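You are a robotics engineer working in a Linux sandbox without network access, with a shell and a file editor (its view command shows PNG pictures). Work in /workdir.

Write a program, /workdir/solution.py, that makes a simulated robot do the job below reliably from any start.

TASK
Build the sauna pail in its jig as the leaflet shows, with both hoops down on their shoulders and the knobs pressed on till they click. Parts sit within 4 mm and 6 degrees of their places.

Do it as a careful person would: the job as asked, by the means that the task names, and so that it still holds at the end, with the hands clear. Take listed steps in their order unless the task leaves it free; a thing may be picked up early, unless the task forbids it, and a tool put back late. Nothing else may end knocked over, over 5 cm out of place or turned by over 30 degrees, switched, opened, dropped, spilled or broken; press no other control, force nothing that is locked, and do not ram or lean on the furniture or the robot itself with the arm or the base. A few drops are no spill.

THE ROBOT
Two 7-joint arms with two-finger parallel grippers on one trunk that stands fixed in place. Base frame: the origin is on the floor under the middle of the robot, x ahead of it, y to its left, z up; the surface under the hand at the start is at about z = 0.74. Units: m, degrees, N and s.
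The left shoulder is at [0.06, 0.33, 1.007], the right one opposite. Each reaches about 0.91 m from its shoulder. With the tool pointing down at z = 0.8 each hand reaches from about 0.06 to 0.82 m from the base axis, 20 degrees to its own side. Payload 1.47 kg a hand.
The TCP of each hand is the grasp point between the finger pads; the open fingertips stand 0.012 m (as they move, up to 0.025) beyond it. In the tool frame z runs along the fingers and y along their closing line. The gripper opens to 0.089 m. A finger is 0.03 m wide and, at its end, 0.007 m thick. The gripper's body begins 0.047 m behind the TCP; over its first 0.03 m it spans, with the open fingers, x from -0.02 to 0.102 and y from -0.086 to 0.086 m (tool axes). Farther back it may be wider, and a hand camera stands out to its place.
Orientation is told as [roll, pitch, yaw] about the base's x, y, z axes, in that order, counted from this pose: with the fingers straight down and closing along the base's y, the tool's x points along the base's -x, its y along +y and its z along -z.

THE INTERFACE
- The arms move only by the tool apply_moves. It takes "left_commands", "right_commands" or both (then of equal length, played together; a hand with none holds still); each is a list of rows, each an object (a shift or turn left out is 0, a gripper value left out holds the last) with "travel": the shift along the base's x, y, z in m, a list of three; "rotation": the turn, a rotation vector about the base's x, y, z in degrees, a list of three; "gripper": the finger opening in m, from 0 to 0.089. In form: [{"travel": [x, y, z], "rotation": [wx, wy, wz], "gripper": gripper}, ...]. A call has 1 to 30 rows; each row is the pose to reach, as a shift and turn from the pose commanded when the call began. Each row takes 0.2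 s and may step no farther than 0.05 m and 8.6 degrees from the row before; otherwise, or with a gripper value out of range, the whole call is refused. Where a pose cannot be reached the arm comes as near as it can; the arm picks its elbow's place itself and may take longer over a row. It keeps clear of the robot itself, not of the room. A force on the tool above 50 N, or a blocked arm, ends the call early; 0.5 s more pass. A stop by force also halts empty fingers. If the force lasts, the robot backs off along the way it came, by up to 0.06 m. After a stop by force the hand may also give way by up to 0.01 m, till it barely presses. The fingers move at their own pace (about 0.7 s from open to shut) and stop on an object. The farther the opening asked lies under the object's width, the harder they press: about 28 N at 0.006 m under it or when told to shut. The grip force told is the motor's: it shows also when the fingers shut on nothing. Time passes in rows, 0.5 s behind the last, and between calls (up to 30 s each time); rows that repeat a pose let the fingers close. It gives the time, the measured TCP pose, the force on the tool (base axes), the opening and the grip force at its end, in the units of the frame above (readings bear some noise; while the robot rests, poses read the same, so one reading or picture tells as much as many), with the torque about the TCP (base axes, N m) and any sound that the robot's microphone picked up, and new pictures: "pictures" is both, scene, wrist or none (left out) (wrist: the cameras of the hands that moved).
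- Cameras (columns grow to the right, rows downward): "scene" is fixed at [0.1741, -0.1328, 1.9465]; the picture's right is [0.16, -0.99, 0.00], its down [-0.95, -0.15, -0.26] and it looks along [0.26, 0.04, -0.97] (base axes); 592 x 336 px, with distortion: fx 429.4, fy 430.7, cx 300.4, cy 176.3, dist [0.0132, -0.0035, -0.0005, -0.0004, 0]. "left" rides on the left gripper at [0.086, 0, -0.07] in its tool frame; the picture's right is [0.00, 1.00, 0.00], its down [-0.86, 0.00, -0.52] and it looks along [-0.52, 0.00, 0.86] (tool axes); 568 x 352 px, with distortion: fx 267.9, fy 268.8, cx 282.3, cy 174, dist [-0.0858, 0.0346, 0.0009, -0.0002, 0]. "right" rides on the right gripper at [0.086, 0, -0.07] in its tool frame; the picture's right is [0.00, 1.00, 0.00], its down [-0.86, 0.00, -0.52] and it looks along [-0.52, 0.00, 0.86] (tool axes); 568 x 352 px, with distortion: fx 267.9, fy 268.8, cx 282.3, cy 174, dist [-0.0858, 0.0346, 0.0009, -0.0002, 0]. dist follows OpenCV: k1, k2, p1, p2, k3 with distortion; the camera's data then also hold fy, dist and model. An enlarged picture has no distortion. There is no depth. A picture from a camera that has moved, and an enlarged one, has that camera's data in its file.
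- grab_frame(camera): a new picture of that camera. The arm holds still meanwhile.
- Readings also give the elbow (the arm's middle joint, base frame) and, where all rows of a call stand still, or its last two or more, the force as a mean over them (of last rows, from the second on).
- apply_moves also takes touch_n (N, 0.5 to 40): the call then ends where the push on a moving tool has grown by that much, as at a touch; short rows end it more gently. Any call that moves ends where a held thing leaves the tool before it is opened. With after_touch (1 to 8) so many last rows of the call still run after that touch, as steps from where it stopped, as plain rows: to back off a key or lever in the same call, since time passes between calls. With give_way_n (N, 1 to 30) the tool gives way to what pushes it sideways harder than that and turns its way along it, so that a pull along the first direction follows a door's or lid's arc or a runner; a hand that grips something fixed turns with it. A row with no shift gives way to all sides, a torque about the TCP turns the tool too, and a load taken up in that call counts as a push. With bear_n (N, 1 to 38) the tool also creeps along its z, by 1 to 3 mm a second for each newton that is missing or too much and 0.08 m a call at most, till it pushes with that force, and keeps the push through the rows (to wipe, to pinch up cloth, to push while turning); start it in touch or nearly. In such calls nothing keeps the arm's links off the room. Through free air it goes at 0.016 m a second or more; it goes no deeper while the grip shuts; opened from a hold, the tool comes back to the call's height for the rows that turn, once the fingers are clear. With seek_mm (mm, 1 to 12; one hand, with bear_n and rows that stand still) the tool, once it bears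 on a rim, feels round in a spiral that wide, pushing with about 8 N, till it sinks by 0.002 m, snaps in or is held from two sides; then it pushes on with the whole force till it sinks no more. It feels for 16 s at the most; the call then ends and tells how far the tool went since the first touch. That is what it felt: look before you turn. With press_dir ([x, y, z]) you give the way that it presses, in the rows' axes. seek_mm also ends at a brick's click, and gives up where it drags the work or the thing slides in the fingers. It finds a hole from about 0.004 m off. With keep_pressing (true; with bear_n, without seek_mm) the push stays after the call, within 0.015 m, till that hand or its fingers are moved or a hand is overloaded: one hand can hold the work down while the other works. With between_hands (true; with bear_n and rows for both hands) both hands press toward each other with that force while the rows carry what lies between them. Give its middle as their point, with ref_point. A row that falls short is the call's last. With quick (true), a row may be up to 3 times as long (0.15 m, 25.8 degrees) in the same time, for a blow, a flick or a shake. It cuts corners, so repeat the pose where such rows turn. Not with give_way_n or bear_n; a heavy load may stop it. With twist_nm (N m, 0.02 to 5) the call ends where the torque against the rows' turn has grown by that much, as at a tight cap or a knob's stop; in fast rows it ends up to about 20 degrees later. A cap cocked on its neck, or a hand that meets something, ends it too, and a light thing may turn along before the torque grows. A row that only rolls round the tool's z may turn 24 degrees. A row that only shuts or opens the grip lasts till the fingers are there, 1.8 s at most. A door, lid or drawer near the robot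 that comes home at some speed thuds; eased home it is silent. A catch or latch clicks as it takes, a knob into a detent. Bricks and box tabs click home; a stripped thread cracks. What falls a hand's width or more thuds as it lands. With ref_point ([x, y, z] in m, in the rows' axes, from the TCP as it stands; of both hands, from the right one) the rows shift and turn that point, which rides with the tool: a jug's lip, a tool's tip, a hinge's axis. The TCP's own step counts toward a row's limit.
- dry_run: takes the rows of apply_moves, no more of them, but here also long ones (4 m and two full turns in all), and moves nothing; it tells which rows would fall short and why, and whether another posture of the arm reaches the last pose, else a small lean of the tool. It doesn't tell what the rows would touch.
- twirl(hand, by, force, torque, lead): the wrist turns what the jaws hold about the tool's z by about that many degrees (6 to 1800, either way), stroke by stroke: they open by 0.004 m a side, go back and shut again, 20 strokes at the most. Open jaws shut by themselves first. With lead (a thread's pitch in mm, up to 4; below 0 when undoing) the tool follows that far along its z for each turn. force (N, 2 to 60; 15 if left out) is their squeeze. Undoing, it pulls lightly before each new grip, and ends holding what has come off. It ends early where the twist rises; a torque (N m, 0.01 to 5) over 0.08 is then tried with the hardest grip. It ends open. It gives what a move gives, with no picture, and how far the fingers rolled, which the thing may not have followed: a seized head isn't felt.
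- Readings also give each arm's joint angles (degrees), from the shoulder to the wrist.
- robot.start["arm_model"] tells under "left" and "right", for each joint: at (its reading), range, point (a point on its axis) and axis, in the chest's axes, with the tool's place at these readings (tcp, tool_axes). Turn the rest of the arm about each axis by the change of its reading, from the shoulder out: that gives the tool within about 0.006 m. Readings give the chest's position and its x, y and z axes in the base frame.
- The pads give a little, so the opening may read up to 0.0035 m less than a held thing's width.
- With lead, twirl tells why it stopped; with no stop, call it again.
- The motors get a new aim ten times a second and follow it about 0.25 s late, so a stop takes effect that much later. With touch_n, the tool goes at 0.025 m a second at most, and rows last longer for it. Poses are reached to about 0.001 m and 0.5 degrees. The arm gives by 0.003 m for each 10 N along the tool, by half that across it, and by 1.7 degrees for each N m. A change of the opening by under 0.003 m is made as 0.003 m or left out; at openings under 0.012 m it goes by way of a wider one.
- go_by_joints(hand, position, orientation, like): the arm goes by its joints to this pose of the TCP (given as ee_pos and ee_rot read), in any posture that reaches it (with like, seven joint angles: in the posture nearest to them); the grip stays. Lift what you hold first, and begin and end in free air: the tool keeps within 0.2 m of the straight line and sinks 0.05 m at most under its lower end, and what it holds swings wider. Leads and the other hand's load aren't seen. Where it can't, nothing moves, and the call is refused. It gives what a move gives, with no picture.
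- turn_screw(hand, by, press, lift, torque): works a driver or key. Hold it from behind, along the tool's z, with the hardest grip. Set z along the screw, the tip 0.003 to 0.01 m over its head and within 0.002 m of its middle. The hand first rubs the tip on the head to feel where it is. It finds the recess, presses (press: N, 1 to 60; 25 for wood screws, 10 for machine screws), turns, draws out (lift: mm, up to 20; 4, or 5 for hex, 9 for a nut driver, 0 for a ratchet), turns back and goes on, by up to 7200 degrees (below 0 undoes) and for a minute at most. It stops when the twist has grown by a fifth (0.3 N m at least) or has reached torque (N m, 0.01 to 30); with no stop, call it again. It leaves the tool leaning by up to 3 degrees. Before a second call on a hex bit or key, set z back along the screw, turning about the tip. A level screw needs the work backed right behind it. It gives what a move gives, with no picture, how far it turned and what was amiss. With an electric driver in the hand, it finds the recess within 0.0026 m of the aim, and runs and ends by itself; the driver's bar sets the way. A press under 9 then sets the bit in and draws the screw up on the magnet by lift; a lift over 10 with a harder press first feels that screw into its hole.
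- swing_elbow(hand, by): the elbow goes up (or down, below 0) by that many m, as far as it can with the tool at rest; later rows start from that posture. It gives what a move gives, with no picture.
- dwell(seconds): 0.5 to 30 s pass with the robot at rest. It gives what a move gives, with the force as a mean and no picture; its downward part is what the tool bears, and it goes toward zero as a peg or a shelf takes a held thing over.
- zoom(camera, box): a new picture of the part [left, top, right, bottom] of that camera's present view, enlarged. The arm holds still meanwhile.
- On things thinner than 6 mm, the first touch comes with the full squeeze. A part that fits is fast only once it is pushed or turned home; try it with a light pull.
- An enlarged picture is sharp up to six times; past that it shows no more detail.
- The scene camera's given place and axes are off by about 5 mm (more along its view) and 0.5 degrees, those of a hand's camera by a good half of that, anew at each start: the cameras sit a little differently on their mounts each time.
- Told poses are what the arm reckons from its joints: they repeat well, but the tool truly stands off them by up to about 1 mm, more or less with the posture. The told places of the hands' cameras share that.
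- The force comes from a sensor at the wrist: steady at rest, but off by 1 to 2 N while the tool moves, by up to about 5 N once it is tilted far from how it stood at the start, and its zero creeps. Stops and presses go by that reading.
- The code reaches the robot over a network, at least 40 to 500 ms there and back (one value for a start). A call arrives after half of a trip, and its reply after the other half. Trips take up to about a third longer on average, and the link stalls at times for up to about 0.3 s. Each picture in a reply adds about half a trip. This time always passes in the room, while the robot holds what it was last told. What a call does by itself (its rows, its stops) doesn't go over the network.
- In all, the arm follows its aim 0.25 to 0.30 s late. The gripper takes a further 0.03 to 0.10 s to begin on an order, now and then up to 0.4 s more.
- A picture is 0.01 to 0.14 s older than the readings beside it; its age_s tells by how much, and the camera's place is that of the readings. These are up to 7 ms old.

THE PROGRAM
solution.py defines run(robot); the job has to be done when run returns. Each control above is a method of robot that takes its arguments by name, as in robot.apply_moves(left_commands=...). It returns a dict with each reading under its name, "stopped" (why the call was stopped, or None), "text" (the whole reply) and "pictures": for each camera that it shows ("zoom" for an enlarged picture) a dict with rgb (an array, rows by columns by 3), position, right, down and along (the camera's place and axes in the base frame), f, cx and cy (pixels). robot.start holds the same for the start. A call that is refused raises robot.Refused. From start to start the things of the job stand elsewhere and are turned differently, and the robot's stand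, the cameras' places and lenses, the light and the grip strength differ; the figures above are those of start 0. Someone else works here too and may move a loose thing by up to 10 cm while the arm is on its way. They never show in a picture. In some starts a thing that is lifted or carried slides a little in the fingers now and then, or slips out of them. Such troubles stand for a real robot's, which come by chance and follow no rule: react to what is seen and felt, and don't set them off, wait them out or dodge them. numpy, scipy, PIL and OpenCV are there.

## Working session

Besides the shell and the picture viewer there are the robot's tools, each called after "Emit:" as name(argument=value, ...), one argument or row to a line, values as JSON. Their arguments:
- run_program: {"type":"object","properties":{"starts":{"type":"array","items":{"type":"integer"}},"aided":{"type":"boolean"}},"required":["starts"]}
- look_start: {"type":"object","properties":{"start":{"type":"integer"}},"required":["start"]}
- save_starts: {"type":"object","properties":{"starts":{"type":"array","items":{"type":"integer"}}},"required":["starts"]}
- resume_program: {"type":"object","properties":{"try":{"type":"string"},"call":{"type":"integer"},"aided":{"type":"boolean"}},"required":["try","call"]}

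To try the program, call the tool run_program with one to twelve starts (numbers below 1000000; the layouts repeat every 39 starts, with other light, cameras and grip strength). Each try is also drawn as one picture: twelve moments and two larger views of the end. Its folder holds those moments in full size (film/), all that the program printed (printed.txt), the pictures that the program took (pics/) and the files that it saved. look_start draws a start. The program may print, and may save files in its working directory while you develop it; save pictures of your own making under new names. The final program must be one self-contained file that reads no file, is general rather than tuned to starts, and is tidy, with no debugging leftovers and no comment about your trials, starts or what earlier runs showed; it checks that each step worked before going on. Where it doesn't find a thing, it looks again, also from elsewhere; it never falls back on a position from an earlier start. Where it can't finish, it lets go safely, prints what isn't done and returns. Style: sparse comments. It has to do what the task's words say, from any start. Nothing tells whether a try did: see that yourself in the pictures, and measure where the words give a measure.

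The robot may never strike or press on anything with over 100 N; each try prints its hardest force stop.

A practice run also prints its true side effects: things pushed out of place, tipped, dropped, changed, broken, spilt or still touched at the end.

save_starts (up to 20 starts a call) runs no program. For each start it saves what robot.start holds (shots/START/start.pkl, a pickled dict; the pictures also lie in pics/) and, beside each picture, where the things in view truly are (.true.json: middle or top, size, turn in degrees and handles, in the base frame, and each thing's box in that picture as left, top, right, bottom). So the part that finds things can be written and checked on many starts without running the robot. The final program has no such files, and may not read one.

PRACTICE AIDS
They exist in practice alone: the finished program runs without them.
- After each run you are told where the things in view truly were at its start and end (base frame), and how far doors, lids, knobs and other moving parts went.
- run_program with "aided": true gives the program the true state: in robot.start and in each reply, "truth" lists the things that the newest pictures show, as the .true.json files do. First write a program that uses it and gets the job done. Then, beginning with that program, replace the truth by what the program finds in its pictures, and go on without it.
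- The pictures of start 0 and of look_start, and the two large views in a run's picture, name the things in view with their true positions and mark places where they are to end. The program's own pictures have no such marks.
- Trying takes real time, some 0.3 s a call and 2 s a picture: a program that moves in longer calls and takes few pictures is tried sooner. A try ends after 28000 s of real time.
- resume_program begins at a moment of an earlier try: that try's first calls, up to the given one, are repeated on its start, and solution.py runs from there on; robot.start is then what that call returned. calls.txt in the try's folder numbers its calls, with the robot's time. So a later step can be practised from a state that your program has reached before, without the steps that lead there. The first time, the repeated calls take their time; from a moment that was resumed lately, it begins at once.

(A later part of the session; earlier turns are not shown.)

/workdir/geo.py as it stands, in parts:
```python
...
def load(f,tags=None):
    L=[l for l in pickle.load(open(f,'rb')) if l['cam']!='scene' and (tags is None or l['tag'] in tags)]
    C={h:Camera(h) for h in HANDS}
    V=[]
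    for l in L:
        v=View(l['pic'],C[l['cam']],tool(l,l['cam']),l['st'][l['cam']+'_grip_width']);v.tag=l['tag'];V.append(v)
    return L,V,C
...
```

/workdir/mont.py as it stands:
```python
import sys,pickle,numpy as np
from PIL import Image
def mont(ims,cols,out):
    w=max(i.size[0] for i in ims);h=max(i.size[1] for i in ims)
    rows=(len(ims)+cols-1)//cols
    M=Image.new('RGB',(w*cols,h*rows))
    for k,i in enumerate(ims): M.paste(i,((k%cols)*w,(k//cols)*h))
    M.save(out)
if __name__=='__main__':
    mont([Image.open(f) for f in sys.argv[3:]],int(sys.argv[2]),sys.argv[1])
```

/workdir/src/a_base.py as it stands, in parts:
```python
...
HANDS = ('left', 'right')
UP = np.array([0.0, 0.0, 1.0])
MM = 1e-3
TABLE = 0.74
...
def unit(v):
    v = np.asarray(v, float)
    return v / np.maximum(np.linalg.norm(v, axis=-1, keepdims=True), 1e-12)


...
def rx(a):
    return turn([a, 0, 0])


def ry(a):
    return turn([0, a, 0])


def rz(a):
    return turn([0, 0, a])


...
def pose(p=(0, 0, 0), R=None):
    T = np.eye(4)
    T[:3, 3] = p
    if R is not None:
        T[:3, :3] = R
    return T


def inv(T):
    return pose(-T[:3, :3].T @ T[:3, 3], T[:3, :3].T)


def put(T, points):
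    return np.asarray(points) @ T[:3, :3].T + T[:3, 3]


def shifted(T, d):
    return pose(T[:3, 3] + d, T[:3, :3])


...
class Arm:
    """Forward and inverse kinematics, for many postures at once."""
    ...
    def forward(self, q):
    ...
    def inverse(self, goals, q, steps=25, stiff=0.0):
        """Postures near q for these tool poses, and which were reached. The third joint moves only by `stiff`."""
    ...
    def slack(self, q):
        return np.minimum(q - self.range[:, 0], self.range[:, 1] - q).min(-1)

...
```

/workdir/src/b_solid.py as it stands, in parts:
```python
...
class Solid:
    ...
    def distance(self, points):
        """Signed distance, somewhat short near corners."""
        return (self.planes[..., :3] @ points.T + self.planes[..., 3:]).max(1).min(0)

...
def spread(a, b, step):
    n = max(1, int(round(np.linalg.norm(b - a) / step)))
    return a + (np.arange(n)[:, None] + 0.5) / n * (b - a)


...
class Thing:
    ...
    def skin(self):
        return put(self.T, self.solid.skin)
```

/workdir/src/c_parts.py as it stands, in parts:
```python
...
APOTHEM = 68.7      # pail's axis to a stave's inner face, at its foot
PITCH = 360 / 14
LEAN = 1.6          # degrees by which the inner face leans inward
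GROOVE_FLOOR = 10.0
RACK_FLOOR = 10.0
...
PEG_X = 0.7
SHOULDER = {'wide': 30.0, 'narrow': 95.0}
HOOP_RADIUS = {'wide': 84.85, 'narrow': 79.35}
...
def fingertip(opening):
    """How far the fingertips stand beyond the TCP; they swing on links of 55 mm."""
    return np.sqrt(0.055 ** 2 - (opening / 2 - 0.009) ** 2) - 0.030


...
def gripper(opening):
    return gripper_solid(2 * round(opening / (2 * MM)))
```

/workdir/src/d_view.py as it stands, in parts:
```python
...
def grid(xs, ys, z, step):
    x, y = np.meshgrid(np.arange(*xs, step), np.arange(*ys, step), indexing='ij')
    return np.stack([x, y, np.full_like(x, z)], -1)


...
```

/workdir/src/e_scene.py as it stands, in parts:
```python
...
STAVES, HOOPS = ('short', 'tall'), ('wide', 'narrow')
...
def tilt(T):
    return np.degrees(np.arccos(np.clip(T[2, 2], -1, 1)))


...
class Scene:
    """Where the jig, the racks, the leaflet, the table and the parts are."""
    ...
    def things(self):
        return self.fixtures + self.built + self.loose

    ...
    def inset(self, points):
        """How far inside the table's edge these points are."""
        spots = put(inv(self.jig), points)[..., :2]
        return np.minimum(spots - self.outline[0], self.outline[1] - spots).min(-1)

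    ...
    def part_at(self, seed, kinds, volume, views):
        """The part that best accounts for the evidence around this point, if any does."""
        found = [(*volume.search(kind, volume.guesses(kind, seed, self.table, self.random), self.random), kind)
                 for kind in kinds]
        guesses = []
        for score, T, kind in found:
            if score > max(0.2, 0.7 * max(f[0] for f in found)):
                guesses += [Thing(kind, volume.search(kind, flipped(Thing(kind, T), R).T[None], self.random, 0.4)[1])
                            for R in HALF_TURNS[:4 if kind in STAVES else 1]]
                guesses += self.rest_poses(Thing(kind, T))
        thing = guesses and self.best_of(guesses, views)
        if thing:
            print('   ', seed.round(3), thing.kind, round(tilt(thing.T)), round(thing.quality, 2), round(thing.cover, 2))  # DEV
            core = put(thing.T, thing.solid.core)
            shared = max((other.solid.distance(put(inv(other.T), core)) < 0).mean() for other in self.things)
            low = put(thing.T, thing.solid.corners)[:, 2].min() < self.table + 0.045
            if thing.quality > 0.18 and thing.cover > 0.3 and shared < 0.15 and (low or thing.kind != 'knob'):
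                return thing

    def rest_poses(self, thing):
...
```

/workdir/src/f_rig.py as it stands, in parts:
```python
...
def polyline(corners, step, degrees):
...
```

```bash
cd /workdir; cat > src/g_plan.py <<'E'


# ---------------------------------------------------------------- planning

CEILING = TABLE + 0.26      # above this, nothing on the table is in the way
STAND_OFF = 0.05


class Grasp:
    """A tool pose in a part's frame. Only a final grasp will do for fitting the part."""

    def __init__(self, tip, direction, closing, width, cost=0.0, final=False):
        self.width, self.cost, self.final = width * MM, cost, final
        self.opening = self.width + 0.014
        R = np.array([np.cross(closing, direction), closing, direction]).T
        self.T = pose(np.array(tip) * MM - fingertip(self.width) * R[:, 2], R)


def stave_grasps(kind):
    lean, centre, width = ry(-LEAN), (2.6, 0, 113.5), 11.6
    if kind == 'tall':
        lean, centre, width = np.eye(3), (PEG_X, 0, 162), 9.0
    for side, angle in itertools.product((1, -1), (0, 5, -5, 10, -10, 20, -20, 32, -32, 45, -45, 60, -60, 80, -80)):
        direction = lean @ rx(angle) @ -UP
        tip = centre + 11.5 * direction - [0, 9 * np.sin(np.radians(angle)), 0]
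        yield Grasp(tip, direction, side * lean[:, 0], width, abs(angle) / 25, abs(angle) < 40)
    for z, inner, outer, width in ((72, -2.0, 12.3, 35.6), (106, -3.0, 8.5, 33.9), (42, -1.2, 13.7, 36.2)):
        for side, way, angle in itertools.product((1, -1), (1, -1), (15, 30, 42, 54, 70, 90, 110, 130)):
            direction = ry(way * angle) @ -UP
            corner = 15.5 * abs(direction[2])
            x = inner + 1.6 + corner if way > 0 else outer + 0.7 - corner
            x = x if angle > 20 else outer - 2
            slide = (outer - 2 - x) / np.tan(np.radians(way * angle)) if 20 < angle else 0
            if angle > 20 or z > 100:
                yield Grasp((x, 0, z - slide), direction, (0, side, 0), width, 2 + (z != 72))


def part_grasps(kind):
    if kind in STAVES:
        return list(stave_grasps(kind))
    if kind in HOOPS:
        return [Grasp((HOOP_RADIUS[kind] - 0.7, 0, 7), -UP, (side, 0, 0), 3.6, 0, True) for side in (1, -1)]
    if kind == 'bar':
        return [Grasp((x, 0, 2.5 + 15.5 * abs(np.sin(np.radians(angle)))), ry(angle) @ -UP, (0, 1, 0), 22,
                      abs(x) / 30 + abs(angle) / 10, angle == 0) for x in (0, 25, -25) for angle in (0, 25, -25)]
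    return [Grasp((0, 0, 3 + 12 * abs(np.sin(np.radians(angle)))), ry(angle) @ -UP, (0, 1, 0), 22, abs(angle) / 10, angle == 0)
            for angle in (0, 25, -25)]


GRASPS = {kind: part_grasps(kind) for kind in KIT}


def alike(kind, T):
    """The poses in which a part looks the same."""
    return [T @ pose(R=rz(yaw)) for yaw in range(0, 360, {'short': 360, 'tall': 360, 'bar': 180}.get(kind, 20))]


class Obstacles:
    """Points on the things around, each with the gap that should be kept from it and the overlap that it bears."""

    def __init__(self, scene, things):
        self.table, rows = scene.table, [np.zeros((0, 5))]
        for thing in things:
            if thing in scene.built:
                want, give = 0.002, 0.002 if thing.kind == 'short' else 0.0012
            elif thing.kind == 'leaflet':
                want, give = 0.02, -0.002
            elif thing.kind in STAVES and tilt(thing.T) < 60:
                want, give = 0.009, -0.001
            else:
                want, give = 0.003, 0.0
            points = thing.skin()
            rows.append(np.c_[points, np.tile([want, give], (len(points), 1))])
        rows = np.concatenate(rows)
        self.rows = rows[np.argsort(rows[:, 2])]

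    def room(self, solid, poses):
        """One where the solid is well clear in all these poses, zero or less where it touches."""
        room = 1.0
        for T in poses:
            corners = put(T, solid.corners)
            low, high = corners.min(0) - 0.015, corners.max(0) + 0.015
            rows = self.rows[np.searchsorted(self.rows[:, 2], low[2]):]
            rows = rows[(rows[:, 0] > low[0]) & (rows[:, 0] < high[0]) & (rows[:, 1] > low[1]) & (rows[:, 1] < high[1])]
            if len(rows):
                room = min(room, ((solid.distance(put(inv(T), rows[:, :3])) + rows[:, 4]) / rows[:, 3]).min())
        return room

    def clear_of_arm(self, arm, q):
        _, joints, _ = arm.forward(q)
        points = np.r_[spread(joints[0, 3], joints[0, 4], 0.03), spread(joints[0, 4], joints[0, 6], 0.03)]
        rows = self.rows[np.searchsorted(self.rows[:, 2], points[:, 2].min() - 0.075):, :3]
        return points[:, 2].min() > self.table + 0.09 and not (len(rows) and cKDTree(points).query(rows)[0].min() < 0.075)


def lowest(T, solid):
    return put(T, solid.corners)[:, 2].min()


class Visit:
    """A hand at a part: the ways from there to free air, with and without the part, and the postures at their ends."""

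    def __init__(self, hand, grasp, spot, q, cost):
        self.hand, self.grasp, self.spot, self.q, self.cost = hand, grasp, spot, q, cost
        self.tool = spot @ grasp.T
        self.empty = self.loaded = None
        self.checked = False


class Planner:
    """Finds grasps and stops on the way for the scene as it is now."""

    def __init__(self, arms, scene):
        self.arms, self.scene = arms, scene
        self.visited, self.obstacles = {}, {}

    def around(self, thing, loose_only=False):
        if (thing, loose_only) not in self.obstacles:
            others = [t for t in self.scene.things if t is not thing and not (loose_only and t not in self.scene.loose)]
            self.obstacles[thing, loose_only] = Obstacles(self.scene, others)
        return self.obstacles[thing, loose_only]

    def lane(self, hand, corners, q, drop):
        """Goes on from these tool poses, up and toward the shoulder, until what hangs by `drop` clears the ceiling."""
        arm, T = self.arms[hand], corners[-1]
        wrist = T[:3, 3] - 0.247 * T[:3, 2] - arm.point[0]
        rise, radius = max(CEILING + drop - T[2, 3], 0), np.linalg.norm(wrist[:2])
        straight = np.clip(np.sqrt(max(0.7 ** 2 - radius ** 2, 0)) - wrist[2], 0, rise)
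        pull = np.clip(radius, 0.3, np.sqrt(max(0.67 ** 2 - (wrist[2] + rise) ** 2, 0.09))) - radius
        corners = corners + [shifted(T, straight * UP), shifted(T, [*pull * unit(wrist[:2]), rise])]
        postures, ok = arm.inverse(np.array(corners), q)
        if ok.all() and arm.slack(postures).min() > 7:
            return corners, postures[-1]

    def visits(self, hand, thing, spot, grasps):
        """For each grasp that the hand can take on the part at this spot, its visits."""
        key = hand, thing, spot.tobytes()
        known = self.visited.setdefault(key, {})
        new = [grasp for grasp in grasps if grasp not in known]
        known.update({grasp: [] for grasp in new})
        options = [(grasp, T) for grasp in new for T in alike(thing.kind, spot)
                   if (T @ grasp.T)[2, 2] < -0.42 and lowest(T @ grasp.T, gripper(grasp.width)) > self.scene.table - 0.001]
        if options:
            arm, obstacles = self.arms[hand], self.around(thing)
            tools = np.array([T @ grasp.T for grasp, T in options])
            for (grasp, T), tool, q, ok in zip(options, tools, *arm.postures(tools)):
                if ok and arm.slack(q) > 9 and abs(q[5]) > 12:
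                    room = min(obstacles.room(gripper(opening), [tool]) for opening in (grasp.opening, grasp.width))
                    if room > 0:
                        strain = max(0, 45 - q[3]) / 15 + max(0, 20 - arm.slack(q)) / 10 + 2 * (1 + tool[2, 2])
                        known[grasp].append(Visit(hand, grasp, T, q, 6 * (1 - room) ** 2 + strain))
        return {grasp: known[grasp] for grasp in grasps if known[grasp]}

    def passable(self, visit, thing):
        if not visit.checked:
            visit.checked = True
            tool, grasp, obstacles = visit.tool, visit.grasp, self.around(thing)
            fingers, held = gripper(grasp.opening), inv(grasp.T)
            back = tool @ pose(-STAND_OFF * UP)
            hang = tool[2, 3] - lowest(tool, fingers)
            visit.empty = self.lane(visit.hand, [tool, back], visit.q, hang)
            visit.loaded = self.lane(visit.hand, [tool, shifted(tool, 0.03 * UP)], visit.q,
                                     max(hang, tool[2, 3] - lowest(visit.spot, thing.solid)))
            room = 0
            if visit.empty and visit.loaded and obstacles.clear_of_arm(self.arms[visit.hand], visit.q):
                rising, leaving = polyline(visit.loaded[0][:3], 0.012, 9), polyline(visit.loaded[0][2:], 0.012, 9)[1:]
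                loose = self.around(thing, loose_only=True)
                touching = max(0, 0.4 - loose.room(thing.solid, [visit.spot]))
                room = min(obstacles.room(fingers, polyline(visit.empty[0], 0.012, 9)),
                           obstacles.room(gripper(grasp.width), rising + leaving),
                           loose.room(thing.solid, [T @ held for T in rising[1:]]) + touching,
                           obstacles.room(thing.solid, [T @ held for T in leaving]))
            visit.cost = visit.cost + 3 * (1 - room) ** 2 if room > 0 else np.inf
        return visit.cost < np.inf

    def transfer(self, thing, start, spot, final):
        """The best way to carry a part from one pose to another in one grasp: cost, pick and place."""
        options = []
        for hand in HANDS:
            picks = self.visits(hand, thing, start, [g for g in GRASPS[thing.kind] if g.final or not final])
            for grasp, places in self.visits(hand, thing, spot, list(picks)).items():
                options += [(grasp.cost + a.cost + b.cost, a, b) for a in picks[grasp] for b in places]
        best = None
        for cost, a, b in sorted(options, key=lambda option: option[0]):
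            if cost == np.inf or best and cost > best[0] - 0.3:
                break
            if self.passable(b, thing) and self.passable(a, thing):
                cost = a.grasp.cost + a.cost + b.cost
                best = (cost, a, b) if not best or cost < best[0] else best
        return best

    def slots(self, thing):
        """Free slots in the racks, for a stave to stand in."""
        spots = [rack.T @ pose([x * MM, 0, RACK_FLOOR * MM], rz(yaw)) @ pose([-0.0085, 0, 0])
                 for rack in self.scene.fixtures if rack.kind == 'rack' and thing.kind in STAVES
                 for x in RACK_SLOTS for yaw in (0, 180)]
        return [T for T in spots if self.around(thing, loose_only=True).room(thing.solid, [T]) >= 1]

    def clearings(self, thing):
        """Free places on the table, for a part to lie in; first those that both hands reach well."""
        scene, spots = self.scene, []
        points = put(scene.jig, grid((-0.2, 0.25), (-0.62, 0.63), 0.0, 0.02).reshape(-1, 3))
        free = cKDTree(self.around(thing).rows[:, :2]).query(points[:, :2], distance_upper_bound=0.2)[0]
        free = np.minimum(free, scene.inset(points) + 0.015) * (np.linalg.norm(points - scene.jig[:3, 3], axis=1) > 0.12)
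        reach = np.array([np.linalg.norm((points - arm.point[0])[:, :2], axis=1) for arm in self.arms.values()])
        worth = np.minimum(free, thing.solid.radius + 0.04) - 0.2 * np.maximum(reach.max(0) - 0.58, 0)
        worth[(free < 0.035) | (reach.min(0) < 0.27)] = -1
        turns = [ry(-88.4), ry(93.5)] if thing.kind in STAVES else [np.eye(3)]
        while worth.max() > -1 and len(spots) < 60:
            point = points[worth.argmax()]
            worth[np.linalg.norm(points - point, axis=1) < 0.07] = -1
            for R, yaw in itertools.product(turns, range(0, {'bar': 180, 'short': 360, 'tall': 360}.get(thing.kind, 1), 45)):
                T = pose(point - rz(yaw) @ R @ thing.solid.middle, rz(yaw) @ R)
                T[2, 3] += scene.table - lowest(T, thing.solid)
                if scene.inset(put(T, thing.solid.corners)).min() > 0.01 and self.around(thing).room(thing.solid, [T]) >= 1:
                    spots.append(T)
        return spots

    def route(self, thing, start, goals, stops):
        """The first transfer of a way to one of the goals with this many stops; with no goals, to any stop."""
        if stops == 0:
            ways = [self.transfer(thing, start, goal, True) for goal in goals]
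            return min(filter(None, ways), key=lambda way: way[0], default=None)
        upright = thing.kind in STAVES and stops == 1
        best, tried = None, 0
        for spot in self.slots(thing) if upright else self.clearings(thing):
            way = self.transfer(thing, start, spot, False)
            if way and (not best or way[0] < best[0]):
                rest = self.route(thing, spot, goals, stops - 1) if goals else (0,)
                if rest and (not best or way[0] + rest[0] < best[0]):
                    best = (way[0] + rest[0], *way[1:])
            tried += bool(best)
            if tried > 12 and not upright:
                break
        return best

    def choose(self, things, goals):
        """Of these parts the one that is easiest to bring nearer to a goal, with its pick and place."""
        options = []
        for stops in range(0 if goals else 1, 3):
            for thing in things:
                way = self.route(thing, thing.T, goals, stops)
                if way:
                    options.append((way[0] + 5 * stops + 10 * max(0, 0.3 - thing.quality), stops, thing, *way[1:]))
                if stops and options and min(option[0] for option in options) < 5 * stops + 5:
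                    break
            if options and min(option[0] for option in options) < 5 * stops + 9:
                break
        return min(options, key=lambda option: option[0])[1:] if options else None
E
cat > t8.py <<'E'
exec(open('geo.py').read())
def scene_of(s):
    fx,lo,out,off=pickle.load(open(f'/tmp/scene{s}.pkl','rb'));S=Scene();S.outline=out
    S.fixtures=[Thing(k,T) for k,T in fx];S.loose=[Thing(k,T) for k,T in lo]
    for t in S.loose: t.quality=0.4
    return S
st=pickle.load(open('shots/3/start.pkl','rb'));arms={h:Arm(st,h) for h in HANDS}
def slot(S,k): return S.jig@pose(R=rz(90+k*PITCH))@pose([APOTHEM*MM,0,GROOVE_FLOOR*MM])
def sim(s):
    S=scene_of(s);print('start',s,S.jig[:2,3].round(2))
    steps=[('tall',0),('tall',7)]+[('short',k) for k in (13,8,12,9,11,10,1,6,2,5,3,4)]
    steps=[(k,slot(S,i)) for k,i in steps]+[(k,S.jig@pose([0,0,(10+SHOULDER[k]+(75 if k=='wide' else 22))*MM])) for k in HOOPS]+[('bar',S.jig@pose([0,0,0.185],rz(90)))]+[('knob',S.jig@pose([0,y,0.199])) for y in (0.0694,-0.0694)]
    out=[]
    for kind,goal in steps:
        for n in range(9):
            t0=time.time();P=Planner(arms,S)
            block=[t for t in S.loose if np.linalg.norm((t.skin()-S.jig[:3,3])[:,:2],axis=1).min()<0.092]
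            r=P.choose(block,[]) if block else P.choose([t for t in S.loose if t.kind==kind],[goal])
            if not r: out.append(f'{kind} FAIL {time.time()-t0:.0f}s');break
            stops,t,a,b=r
            out.append(f'{kind[0]}{"B" if block else ""}{stops}{a.hand[0]}/t{tilt(t.T):.0f}/g{180-tilt(a.tool):.0f}/{a.cost:.0f},{b.cost:.0f}/{time.time()-t0:.0f}s')
            t.T=b.spot
            if stops==0:
                S.loose.remove(t);S.built.append(t)
                if kind in HOOPS: t.T=S.jig@pose([0,0,(10+SHOULDER[kind])*MM])
                break
    print(' '.join(out))
if __name__=='__main__':
    for s in sys.argv[1:]: sim(int(s))
E
(OMP_NUM_THREADS=1 python t8.py 4 5 12 > /tmp/o1 2>&1 &  OMP_NUM_THREADS=1 python t8.py 13 1 > /tmp/o2 2>&1; wait; cat /tmp/o1 /tmp/o2)
```

```text
start 4 [ 0.58 -0.03]
t0l/t0/g0/0,0/0s t0l/t0/g0/0,0/0s short FAIL 84s s0r/t0/g5/0,1/1s s0r/t0/g2/0,0/1s s0r/t0/g2/0,0/1s s0r/t0/g2/0,0/1s s0r/t0/g2/0,0/1s s0l/t0/g10/0,0/1s s0l/t0/g10/0,0/1s s0l/t0/g2/0,0/0s s0r/t0/g2/0,0/0s s0r/t0/g2/0,0/0s s0l/t0/g10/0,1/0s wide FAIL 2s n0r/t0/g0/0,3/1s b0l/t0/g0/0,0/0s k0r/t0/g0/0,0/0s k0r/t0/g0/0,0/0s
start 5 [ 0.43 -0.08]
t0l/t0/g0/0,0/0s t0l/t0/g0/0,0/0s s0l/t0/g10/0,0/1s s0r/t0/g10/0,0/1s s0l/t0/g2/0,0/1s s0l/t0/g2/0,0/1s s0r/t0/g2/0,0/1s s0l/t0/g2/0,0/1s s0l/t0/g10/0,0/1s s0r/t0/g10/0,0/1s s0l/t0/g2/0,0/0s s0l/t0/g2/0,0/0s s0r/t0/g10/0,0/0s s1r/t88/g34/0,1/2s s0l/t0/g2/0,0/0s wide FAIL 3s n0r/t0/g0/0,3/1s b0r/t0/g0/0,0/0s k1r/t0/g25/1,0/3s k0l/t0/g0/0,0/0s knob FAIL 2s
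start 12 [ 0.43 -0.13]
t0l/t0/g0/0,0/0s t0r/t0/g0/0,0/0s s0r/t0/g10/0,0/1s s0r/t0/g10/0,0/1s s0l/t0/g2/0,0/1s s0r/t0/g2/0,0/1s s0r/t0/g2/0,0/1s s0r/t0/g2/0,0/1s s0l/t0/g10/0,0/1s s0l/t0/g10/0,0/1s s0l/t0/g2/0,0/0s s0l/t0/g2/1,0/0s s1l/t88/g46/1,1/2s s0l/t0/g2/0,0/0s s1r/t78/g34/1,1/1s s0l/t0/g2/0,0/0s wide FAIL 2s n0r/t0/g0/0,3/1s b0l/t0/g0/0,0/0s k0r/t0/g0/0,0/0s knob FAIL 0s
start 13 [ 0.58 -0.08]
tB1l/t81/g39/1,1/2s t0r/t0/g0/0,0/0s t1l/t0/g32/0,0/1s t0r/t0/g0/0,0/0s short FAIL 83s s0r/t0/g10/0,0/1s s0r/t0/g2/0,0/1s s0r/t0/g2/0,0/1s s0r/t0/g2/0,0/1s s0r/t0/g2/0,0/1s s0l/t0/g10/0,0/1s s0r/t0/g10/0,0/1s s0l/t0/g2/0,0/0s s0r/t0/g2/0,0/0s s0l/t0/g2/0,0/0s s0r/t0/g2/0,0/0s wide FAIL 2s n0r/t0/g0/0,3/0s b0l/t0/g0/0,0/0s k0r/t0/g0/0,0/0s k0r/t0/g0/0,0/0s
start 1 [ 0.48 -0.13]
tB1r/t82/g40/1,1/2s t0l/t0/g0/0,0/0s t0l/t0/g0/0,0/0s s0r/t0/g10/0,0/1s s0r/t0/g10/0,0/1s s0r/t0/g2/0,0/1s s0r/t0/g2/0,0/1s s0r/t0/g2/0,0/1s s0r/t0/g2/0,0/1s s0l/t0/g10/0,0/1s s0l/t0/g10/0,0/1s s0r/t0/g2/0,0/0s s0l/t0/g2/0,0/0s s0l/t0/g2/0,0/0s short FAIL 0s wide FAIL 2s n0r/t0/g0/0,3/1s b0l/t0/g0/0,0/0s k0r/t0/g0/0,0/0s k0r/t0/g0/0,0/0s
```

```bash
cd /workdir; cat > t9.py <<'E'
exec(open('t8.py').read().split("if __name__")[0])
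def why(S,t,spot,final=False,most=40):
    P=Planner(arms,S);n=0
    for h in HANDS:
        for g in GRASPS[t.kind]:
            if final and not g.final: continue
            for T in alike(t.kind,spot)[::4]:
                tool=T@g.T
                if tool[2,2]>-0.42: continue
                q,ok=arms[h].postures(tool);q=q[0]
                if not ok[0] and not final: continue
                low=lowest(tool,gripper(g.width))-S.table
                rooms={o.kind+str(i):round(min(Obstacles(S,[o]).room(gripper(w),[tool]) for w in (g.opening,g.width)),2) for i,o in enumerate(S.things) if o is not t}
                v=Visit(h,g,T,q,0);p=P.passable(v,t)
                n+=1
                if n<most: print(h,'tilt',round(180-tilt(tool)),'w',round(g.width/MM),ok[0],q[[3,5,6]].round(),'low',round(low/MM,1),{k:float(v) for k,v in rooms.items() if v<1},p,bool(v.empty),bool(v.loaded))
if __name__=='__main__':
    S=scene_of(4)
    for t,k in zip([t for t in S.loose if t.kind=='tall'],(0,7)): S.loose.remove(t);t.T=slot(S,k);S.built.append(t)
    why(S,[t for t in S.loose if t.kind=='short'][0],slot(S,13),True)
    S=scene_of(1);t=[t for t in S.loose if t.kind=='short' and tilt(t.T)>20][0];S.loose=[t];print(t.T.round(3),lowest(t.T,t.solid));why(S,t,t.T,most=12)
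    for s in (5,12):
        S=scene_of(s);S.loose=[t for t in S.loose if t.kind=='knob']
        for t in S.loose: print(t.T[:3,3].round(3),tilt(t.T));why(S,t,t.T,True,most=4)
E
python t9.py
```

```text
left tilt 2 w 12 False [  83.   62. -176.] low 111.6 {'tall6': -0.06} False False False
left tilt 5 w 12 False [  73.   71. -177.] low 110.3 {'tall6': 0.79} False False False
left tilt 5 w 12 False [  91.   53. -176.] low 110.3 {'tall6': -3.11} False False False
left tilt 10 w 12 False [  62.   81. -177.] low 109.1 {} False False False
left tilt 10 w 12 False [  98.   45. -175.] low 109.1 {'tall6': -7.36} False False False
left tilt 20 w 12 False [  38.  101. -177.] low 107.0 {} False False False
left tilt 20 w 12 False [ 111.   28. -173.] low 107.0 {'tall6': -12.17} False False False
left tilt 32 w 12 False [  19.  120. -177.] low 105.2 {} False False False
left tilt 32 w 12 True [ 122.    7. -163.] low 105.2 {'tall6': -5.28} False False False
left tilt 2 w 12 True [83. 62.  4.] low 111.6 {'tall6': -0.06} False True True
left tilt 5 w 12 True [73. 71.  3.] low 110.3 {'tall6': 0.79} False True True
left tilt 5 w 12 True [91. 53.  4.] low 110.3 {'tall6': -3.11} False True True
left tilt 10 w 12 True [62. 81.  3.] low 109.1 {} False True True
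left tilt 10 w 12 True [98. 45.  5.] low 109.1 {'tall6': -7.36} False True True
left tilt 20 w 12 False [ 38. 101.   3.] low 107.0 {} False False False
left tilt 20 w 12 True [111.  28.   7.] low 107.0 {'tall6': -12.17} False True True
left tilt 32 w 12 False [ 19. 119.   3.] low 105.2 {} False False False
left tilt 32 w 12 True [122.   7.  17.] low 105.2 {'tall6': -5.28} False True True
right tilt 2 w 12 True [  72.   65. -121.] low 111.6 {'tall6': -0.06} False True True
right tilt 5 w 12 True [  66.   70. -125.] low 110.3 {'tall6': 0.79} False True True
right tilt 5 w 12 True [  77.   60. -118.] low 110.3 {'tall6': -3.11} False True True
right tilt 10 w 12 True [  60.   76. -127.] low 109.1 {} False True True
right tilt 10 w 12 True [  81.   56. -113.] low 109.1 {'tall6': -7.36} False True True
right tilt 20 w 12 True [  39.   92. -129.] low 107.0 {} False False True
right tilt 20 w 12 True [  88.   50. -101.] low 107.0 {'tall6': -12.17} False True True
right tilt 32 w 12 False [  26.  104. -130.] low 105.2 {} False False False
right tilt 32 w 12 True [ 93.  47. -85.] low 105.2 {'tall6': -5.28} False True True
right tilt 2 w 12 True [72. 65. 59.] low 111.6 {'tall6': -0.06} False True True
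right tilt 5 w 12 True [66. 70. 55.] low 110.3 {'tall6': 0.79} False True True
right tilt 5 w 12 True [77. 60. 62.] low 110.3 {'tall6': -3.11} False True True
right tilt 10 w 12 True [60. 76. 53.] low 109.1 {} False True True
right tilt 10 w 12 True [81. 56. 67.] low 109.1 {'tall6': -7.36} False True True
right tilt 20 w 12 True [38. 92. 51.] low 107.0 {} False False True
right tilt 20 w 12 True [88. 50. 79.] low 107.0 {'tall6': -12.17} False True True
right tilt 32 w 12 False [ 26. 104.  50.] low 105.2 {} False False False
right tilt 32 w 12 True [93. 47. 95.] low 105.2 {'tall6': -5.28} False True True
[[ 0.893  0.181 -0.411  0.588]
 [ 0.4    0.095  0.912 -0.106]
 [ 0.204 -0.979  0.012  0.754]
 [ 0.     0.     0.     1.   ]] 0.7384053391831614
left tilt 58 w 12 True [125.  38.   6.] low -32.1 {'rack4': -2.01} False True True
left tilt 46 w 12 True [119.  18.  17.] low -1.6 {'rack4': -0.64} False True True
left tilt 15 w 12 True [115.  21. 163.] low 7.8 {'rack4': 0.42} True True True
left tilt 46 w 12 True [ 119.   18. -163.] low 0.3 {'rack4': -0.64} False True True
left tilt 15 w 12 True [115.  21. -17.] low 7.8 {'rack4': 0.42} True True True
right tilt 58 w 12 True [ 79.  81. -28.] low -32.1 {'rack4': -2.01} False True True
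right tilt 46 w 12 True [ 90.  67. -31.] low -1.6 {'rack4': -0.64} False True True
right tilt 32 w 12 True [101.  50. -37.] low 3.1 {'rack4': -0.16} False True True
right tilt 15 w 12 True [111.  30. -58.] low 7.8 {'rack4': 0.42} True True True
right tilt 58 w 12 True [ 79.  81. 152.] low -1.4 {'rack4': -2.01} False True True
right tilt 46 w 12 True [ 90.  67. 149.] low 0.3 {'rack4': -0.64} False True True
[ 0.506 -0.198  0.742] 0.0
left tilt 0 w 22 True [ 60.  61. -84.] low 3.0 {'rack4': 0.36} True True True
left tilt 0 w 22 True [60. 61. -4.] low 3.0 {'rack4': 0.88} True True True
left tilt 0 w 22 True [60. 61. 76.] low 3.0 {'rack4': 0.15} True True True
[ 0.798 -0.177  0.781] 26.495419318754738
left tilt 26 w 22 False [ 26.  81. 158.] low 30.9 {'leaflet5': -0.8} False False False
left tilt 26 w 22 False [  26.   81. -122.] low 30.9 {'leaflet5': -1.07} False False False
left tilt 26 w 22 False [ 26.  81. -42.] low 31.5 {'leaflet5': -0.99} False False False
[ 0.338 -0.48   0.741] 0.0
left tilt 0 w 22 False [ 30.  73. -91.] low 3.0 {} False False False
left tilt 0 w 22 False [ 30.  73. -11.] low 3.0 {} False False False
left tilt 0 w 22 False [30. 73. 69.] low 3.0 {} False False False
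[ 0.797 -0.195  0.741] 0.0
left tilt 0 w 22 False [ 27.  72. 120.] low 3.0 {'leaflet5': -2.31} False False False
left tilt 0 w 22 False [  27.   72. -160.] low 3.0 {'leaflet5': -2.31} False False False
left tilt 0 w 22 False [ 27.  72. -80.] low 3.0 {'leaflet5': -2.31} False False False
```

```bash
cd /workdir; python - <<'E'
s=open('src/g_plan.py').read()
a=s.index("    def lane(self");b=s.index("    def visits(self")
s=s[:a]+'''    def lanes(self, hand, corners, q, drop):
        """Ways on from these tool poses, up and toward the shoulder, until what hangs by `drop` clears the ceiling."""
        arm, T = self.arms[hand], corners[-1]
        wrist = T[:3, 3] - 0.247 * T[:3, 2] - arm.point[0]
        rise, radius = max(CEILING + drop - T[2, 3], 0), np.linalg.norm(wrist[:2])
        straight = np.clip(np.sqrt(max(0.708 ** 2 - radius ** 2, 0)) - wrist[2], 0, rise)
        end = np.clip(radius, 0.3, np.sqrt(max(0.67 ** 2 - (wrist[2] + rise) ** 2, 0.09)))
        for swerve in np.radians((0, 22, -22, 42, -42) if end < radius - 0.02 else (0,)):
            if end > radius * abs(np.sin(swerve)):
                pull = np.sqrt(end ** 2 - (radius * np.sin(swerve)) ** 2) - radius * np.cos(swerve)
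                aside = pull * rz(np.degrees(swerve)) @ unit(wrist * [1, 1, 0])
                way = corners + [shifted(T, straight * UP), shifted(T, aside + rise * UP)]
                postures, ok = arm.inverse(np.array(way), q)
                if ok.all() and arm.slack(postures).min() > 7:
                    yield way, postures[-1]

'''+s[b:]
a=s.index("    def passable(self");b=s.index("    def transfer(self")
s=s[:a]+'''    def passable(self, visit, thing):
        """Works out a visit's lanes, and what their narrowness adds to its cost."""
        if not visit.checked:
            visit.checked = True
            tool, grasp, obstacles = visit.tool, visit.grasp, self.around(thing)
            loose, held = self.around(thing, loose_only=True), inv(grasp.T)
            touching = max(0, 0.4 - loose.room(thing.solid, [visit.spot]))

            def empty_room(corners):
                return obstacles.room(gripper(grasp.opening), polyline(corners, 0.012, 9))

            def loaded_room(corners):
                rising, leaving = polyline(corners[:3], 0.012, 9)[1:], polyline(corners[2:], 0.012, 9)[1:]
                return min(obstacles.room(gripper(grasp.width), rising + leaving),
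                           obstacles.room(thing.solid, [T @ held for T in leaving]),
                           loose.room(thing.solid, [T @ held for T in rising]) + touching)

            hang = tool[2, 3] - lowest(tool, gripper(grasp.opening))
            lanes = self.lanes(visit.hand, [tool, tool @ pose(-STAND_OFF * UP)], visit.q, hang)
            room, visit.empty = roomiest(lanes, empty_room)
            if room > 0 and obstacles.clear_of_arm(self.arms[visit.hand], visit.q):
                hang = max(hang, tool[2, 3] - lowest(visit.spot, thing.solid))
                lanes = self.lanes(visit.hand, [tool, shifted(tool, 0.03 * UP)], visit.q, hang)
                room, visit.loaded = roomiest(lanes, loaded_room, room)
            visit.cost += 3 * (1 - room) ** 2 if visit.loaded else np.inf
        return visit.cost < np.inf

'''+s[b:]
s=s.replace('''class Visit:''','''def roomiest(lanes, measure, enough=1.0):
    best = 0.0, None
    for lane in lanes:
        room = min(measure(lane[0]), enough)
        best = (room, lane) if room > best[0] else best
        if room > 0.9 * enough:
            break
    return best


class Visit:''')
s=s.replace('''    for z, inner, outer, width in ((72, -2.0, 12.3, 35.6), (106, -3.0, 8.5, 33.9), (42, -1.2, 13.7, 36.2)):
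''','''    for z, inner, outer, width in ((72, -2.0, 12.3, 35.6), (106, -3.0, 8.5, 33.9), (42, -1.2, 13.7, 36.2)):
        for side, way, angle in itertools.product((1, -1), (1, -1), (42, 54, 70, 90, 115)):
            direction = ry(-LEAN) @ rx(way * angle) @ -UP
            tip = [(inner + outer) / 2, 0, z] + 3 * direction
            yield Grasp(tip, direction, side * ry(-LEAN)[:, 0], outer - inner, 2.5 + (z != 72))
''')
s=s.replace("turns = [ry(-88.4), ry(93.5)] if thing.kind in STAVES else [np.eye(3)]","""turns = [ry(-88.4), ry(93.5), ry(90) @ rz(102.9), ry(90) @ rz(-102.9)] if thing.kind in STAVES else [np.eye(3)]""")
s=s.replace("len(spots) < 60","len(spots) < 100")
s=s.replace('''        options = []
        for stops in range(0 if goals else 1, 3):
''','''        options = []
        if things and goals:
            finals = [grasp for grasp in GRASPS[things[0].kind] if grasp.final]
            goals = [goal for goal in goals if any(
                self.passable(visit, thing) for hand in HANDS for thing in things[:2]
                for visits in self.visits(hand, thing, goal, finals).values() for visit in visits)]
            if not goals:
                return None
        for stops in range(0 if goals else 1, 3):
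''')
open('src/g_plan.py','w').write(s)
s=open('src/e_scene.py').read()
s=s.replace("""            low = put(thing.T, thing.solid.corners)[:, 2].min() < self.table + 0.045
            if thing.quality > 0.18 and thing.cover > 0.3 and shared < 0.15 and (low or thing.kind != 'knob'):
                return thing
""","""            if thing.quality > 0.18 and thing.cover > 0.3 and shared < 0.15 and not self.printed(thing):
                return thing

    def printed(self, thing):
        \"\"\"Whether this is only a picture on the leaflet.\"\"\"
        return any(other.solid.distance(put(inv(other.T), thing.middle)[None])[0] < 0.012
                   for other in self.fixtures if other.kind == 'leaflet')
""")
open('src/e_scene.py','w').write(s)
s=open('t8.py').read()
s=s.replace("(10+SHOULDER[k]+(75 if k=='wide' else 22))*MM","0.129")
open('t8.py','w').write(s)
E
cat > both7.sh <<'E'
(OMP_NUM_THREADS=1 python t7.py a 12 32 16 5 1 > /tmp/o1 2>&1 &  OMP_NUM_THREADS=1 python t7.py b 13 27 4 25 33 > /tmp/o2 2>&1; wait; cat /tmp/o1 /tmp/o2 | grep -v '^yaw\|median')
E
sh both7.sh
(OMP_NUM_THREADS=1 python t8.py 4 5 12 25 27 > /tmp/o1 2>&1 &  OMP_NUM_THREADS=1 python t8.py 13 1 16 32 33 > /tmp/o2 2>&1; wait; cat /tmp/o1 /tmp/o2 | sed -E 's/[stwnbk]0[lr]\/t0\/g[0-9]+\/[0-2],[0-2]\/[0-3]s/./g')
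```

```text
12 t [ 4.6  0.6 20.3] jig [ 430.3 -129.8  740.7] leaf [239.  65.] -4 edge 0.214 missing []
32 t [ 4.3  0.6 21.5] jig [ 430.5 -130.3  739.2] leaf [227.  17.] 4 edge 0.215 missing []
   BAD wide [0.491, 0.302, 0.748] 32.0 0 d 3.6 dyaw 0 tilt 0.0
16 t [ 4.1  0.6 27.8] jig [580.5  19.9 741.2] leaf [208. 103.] 0 edge 0.213 missing ['short']
   BAD short [0.367, 0.112, 0.749] -75.0 88 d 40.5 dyaw 0 tilt 87.3
   BAD short [0.386, 0.026, 0.749] -5.0 88 d 47.7 dyaw 0 tilt 87.3
   surplus knob [ 0.794 -0.181  0.79 ] 10 0.26227467518491066 2.1861427966610143
5 t [ 4.3  0.6 22.5] jig [430.6 -79.9 741.9] leaf [240.  80.] -7 edge 0.207 missing []
1 t [ 4.3  0.6 22.8] jig [ 478.6 -129.4  740.4] leaf [225. -13.] 0 edge 0.215 missing []
13 t [ 4.4  0.6 15.2] jig [579.8 -80.4 742. ] leaf [250. -40.] 3 edge 0.212 missing []
   surplus tall [ 0.845 -0.199  0.833] 139 0.29534934671360735 0.5642985332683386
27 t [ 4.2  0.6 25. ] jig [ 530.1 -180.5  741.4] leaf [225. -77.] 5 edge 0.218 missing []
4 t [ 4.1  0.6 14. ] jig [580.5 -30.5 741. ] leaf [261.  17.] -3 edge 0.212 missing []
25 t [ 4.3  0.6 19.8] jig [ 479.6 -130.5  739.9] leaf [239.  26.] -9 edge 0.216 missing []
33 t [ 4.3  0.6 20.7] jig [429.9 -79.6 740.6] leaf [ 240. -127.] 0 edge 0.214 missing []
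start 4 [ 0.58 -0.03]
. . . . . . . . . . . . . . . . . . .
start 5 [ 0.43 -0.08]
. . . . . . . . . . . . . s1r/t88/g34/1,1/3s . . . . . k1r/t0/g25/4,0/3s .
start 12 [ 0.43 -0.13]
. . . . . . . . . . . . s1l/t88/g46/1,1/2s . s1r/t78/g34/0,1/1s . . . . . .
start 25 [ 0.48 -0.13]
. tall FAIL 0s . . . . . . . . . . . . . . . . .
start 27 [ 0.53 -0.18]
. tall FAIL 1s . . . . . . . . . . . short FAIL 1s . . . . k1r/t0/g25/0,0/3s .
start 13 [ 0.58 -0.08]
tB1l/t81/g39/1,1/2s . t1l/t0/g20/0,0/2s . . . . . . . . . . . . s1l/t0/g20/0,0/3s . . . . . .
start 1 [ 0.48 -0.13]
tB1r/t82/g40/1,1/2s . . . . . . . . . . . . . short FAIL 1s . . . . .
start 16 [0.58 0.02]
. tall FAIL 0s . . . . . . . . s1l/t87/g45/1,1/2s . s1l/t88/g35/0,1/1s . short FAIL 0s short FAIL 0s . . . . .
start 32 [ 0.43 -0.13]
tB2l/t87/g24/0,0/1s . . . . . . . . . . . . s1r/t88/g46/1,1/2s . s1r/t79/g38/0,1/2s . . . . . .
start 33 [ 0.43 -0.08]
. t2l/t90/g16/0,0/3s t1l/t90/g46/1,1/1s . . . . . . . . . . . . s1l/t88/g46/1,1/2s . . . . . k1l/t0/g25/0,0/2s .
```

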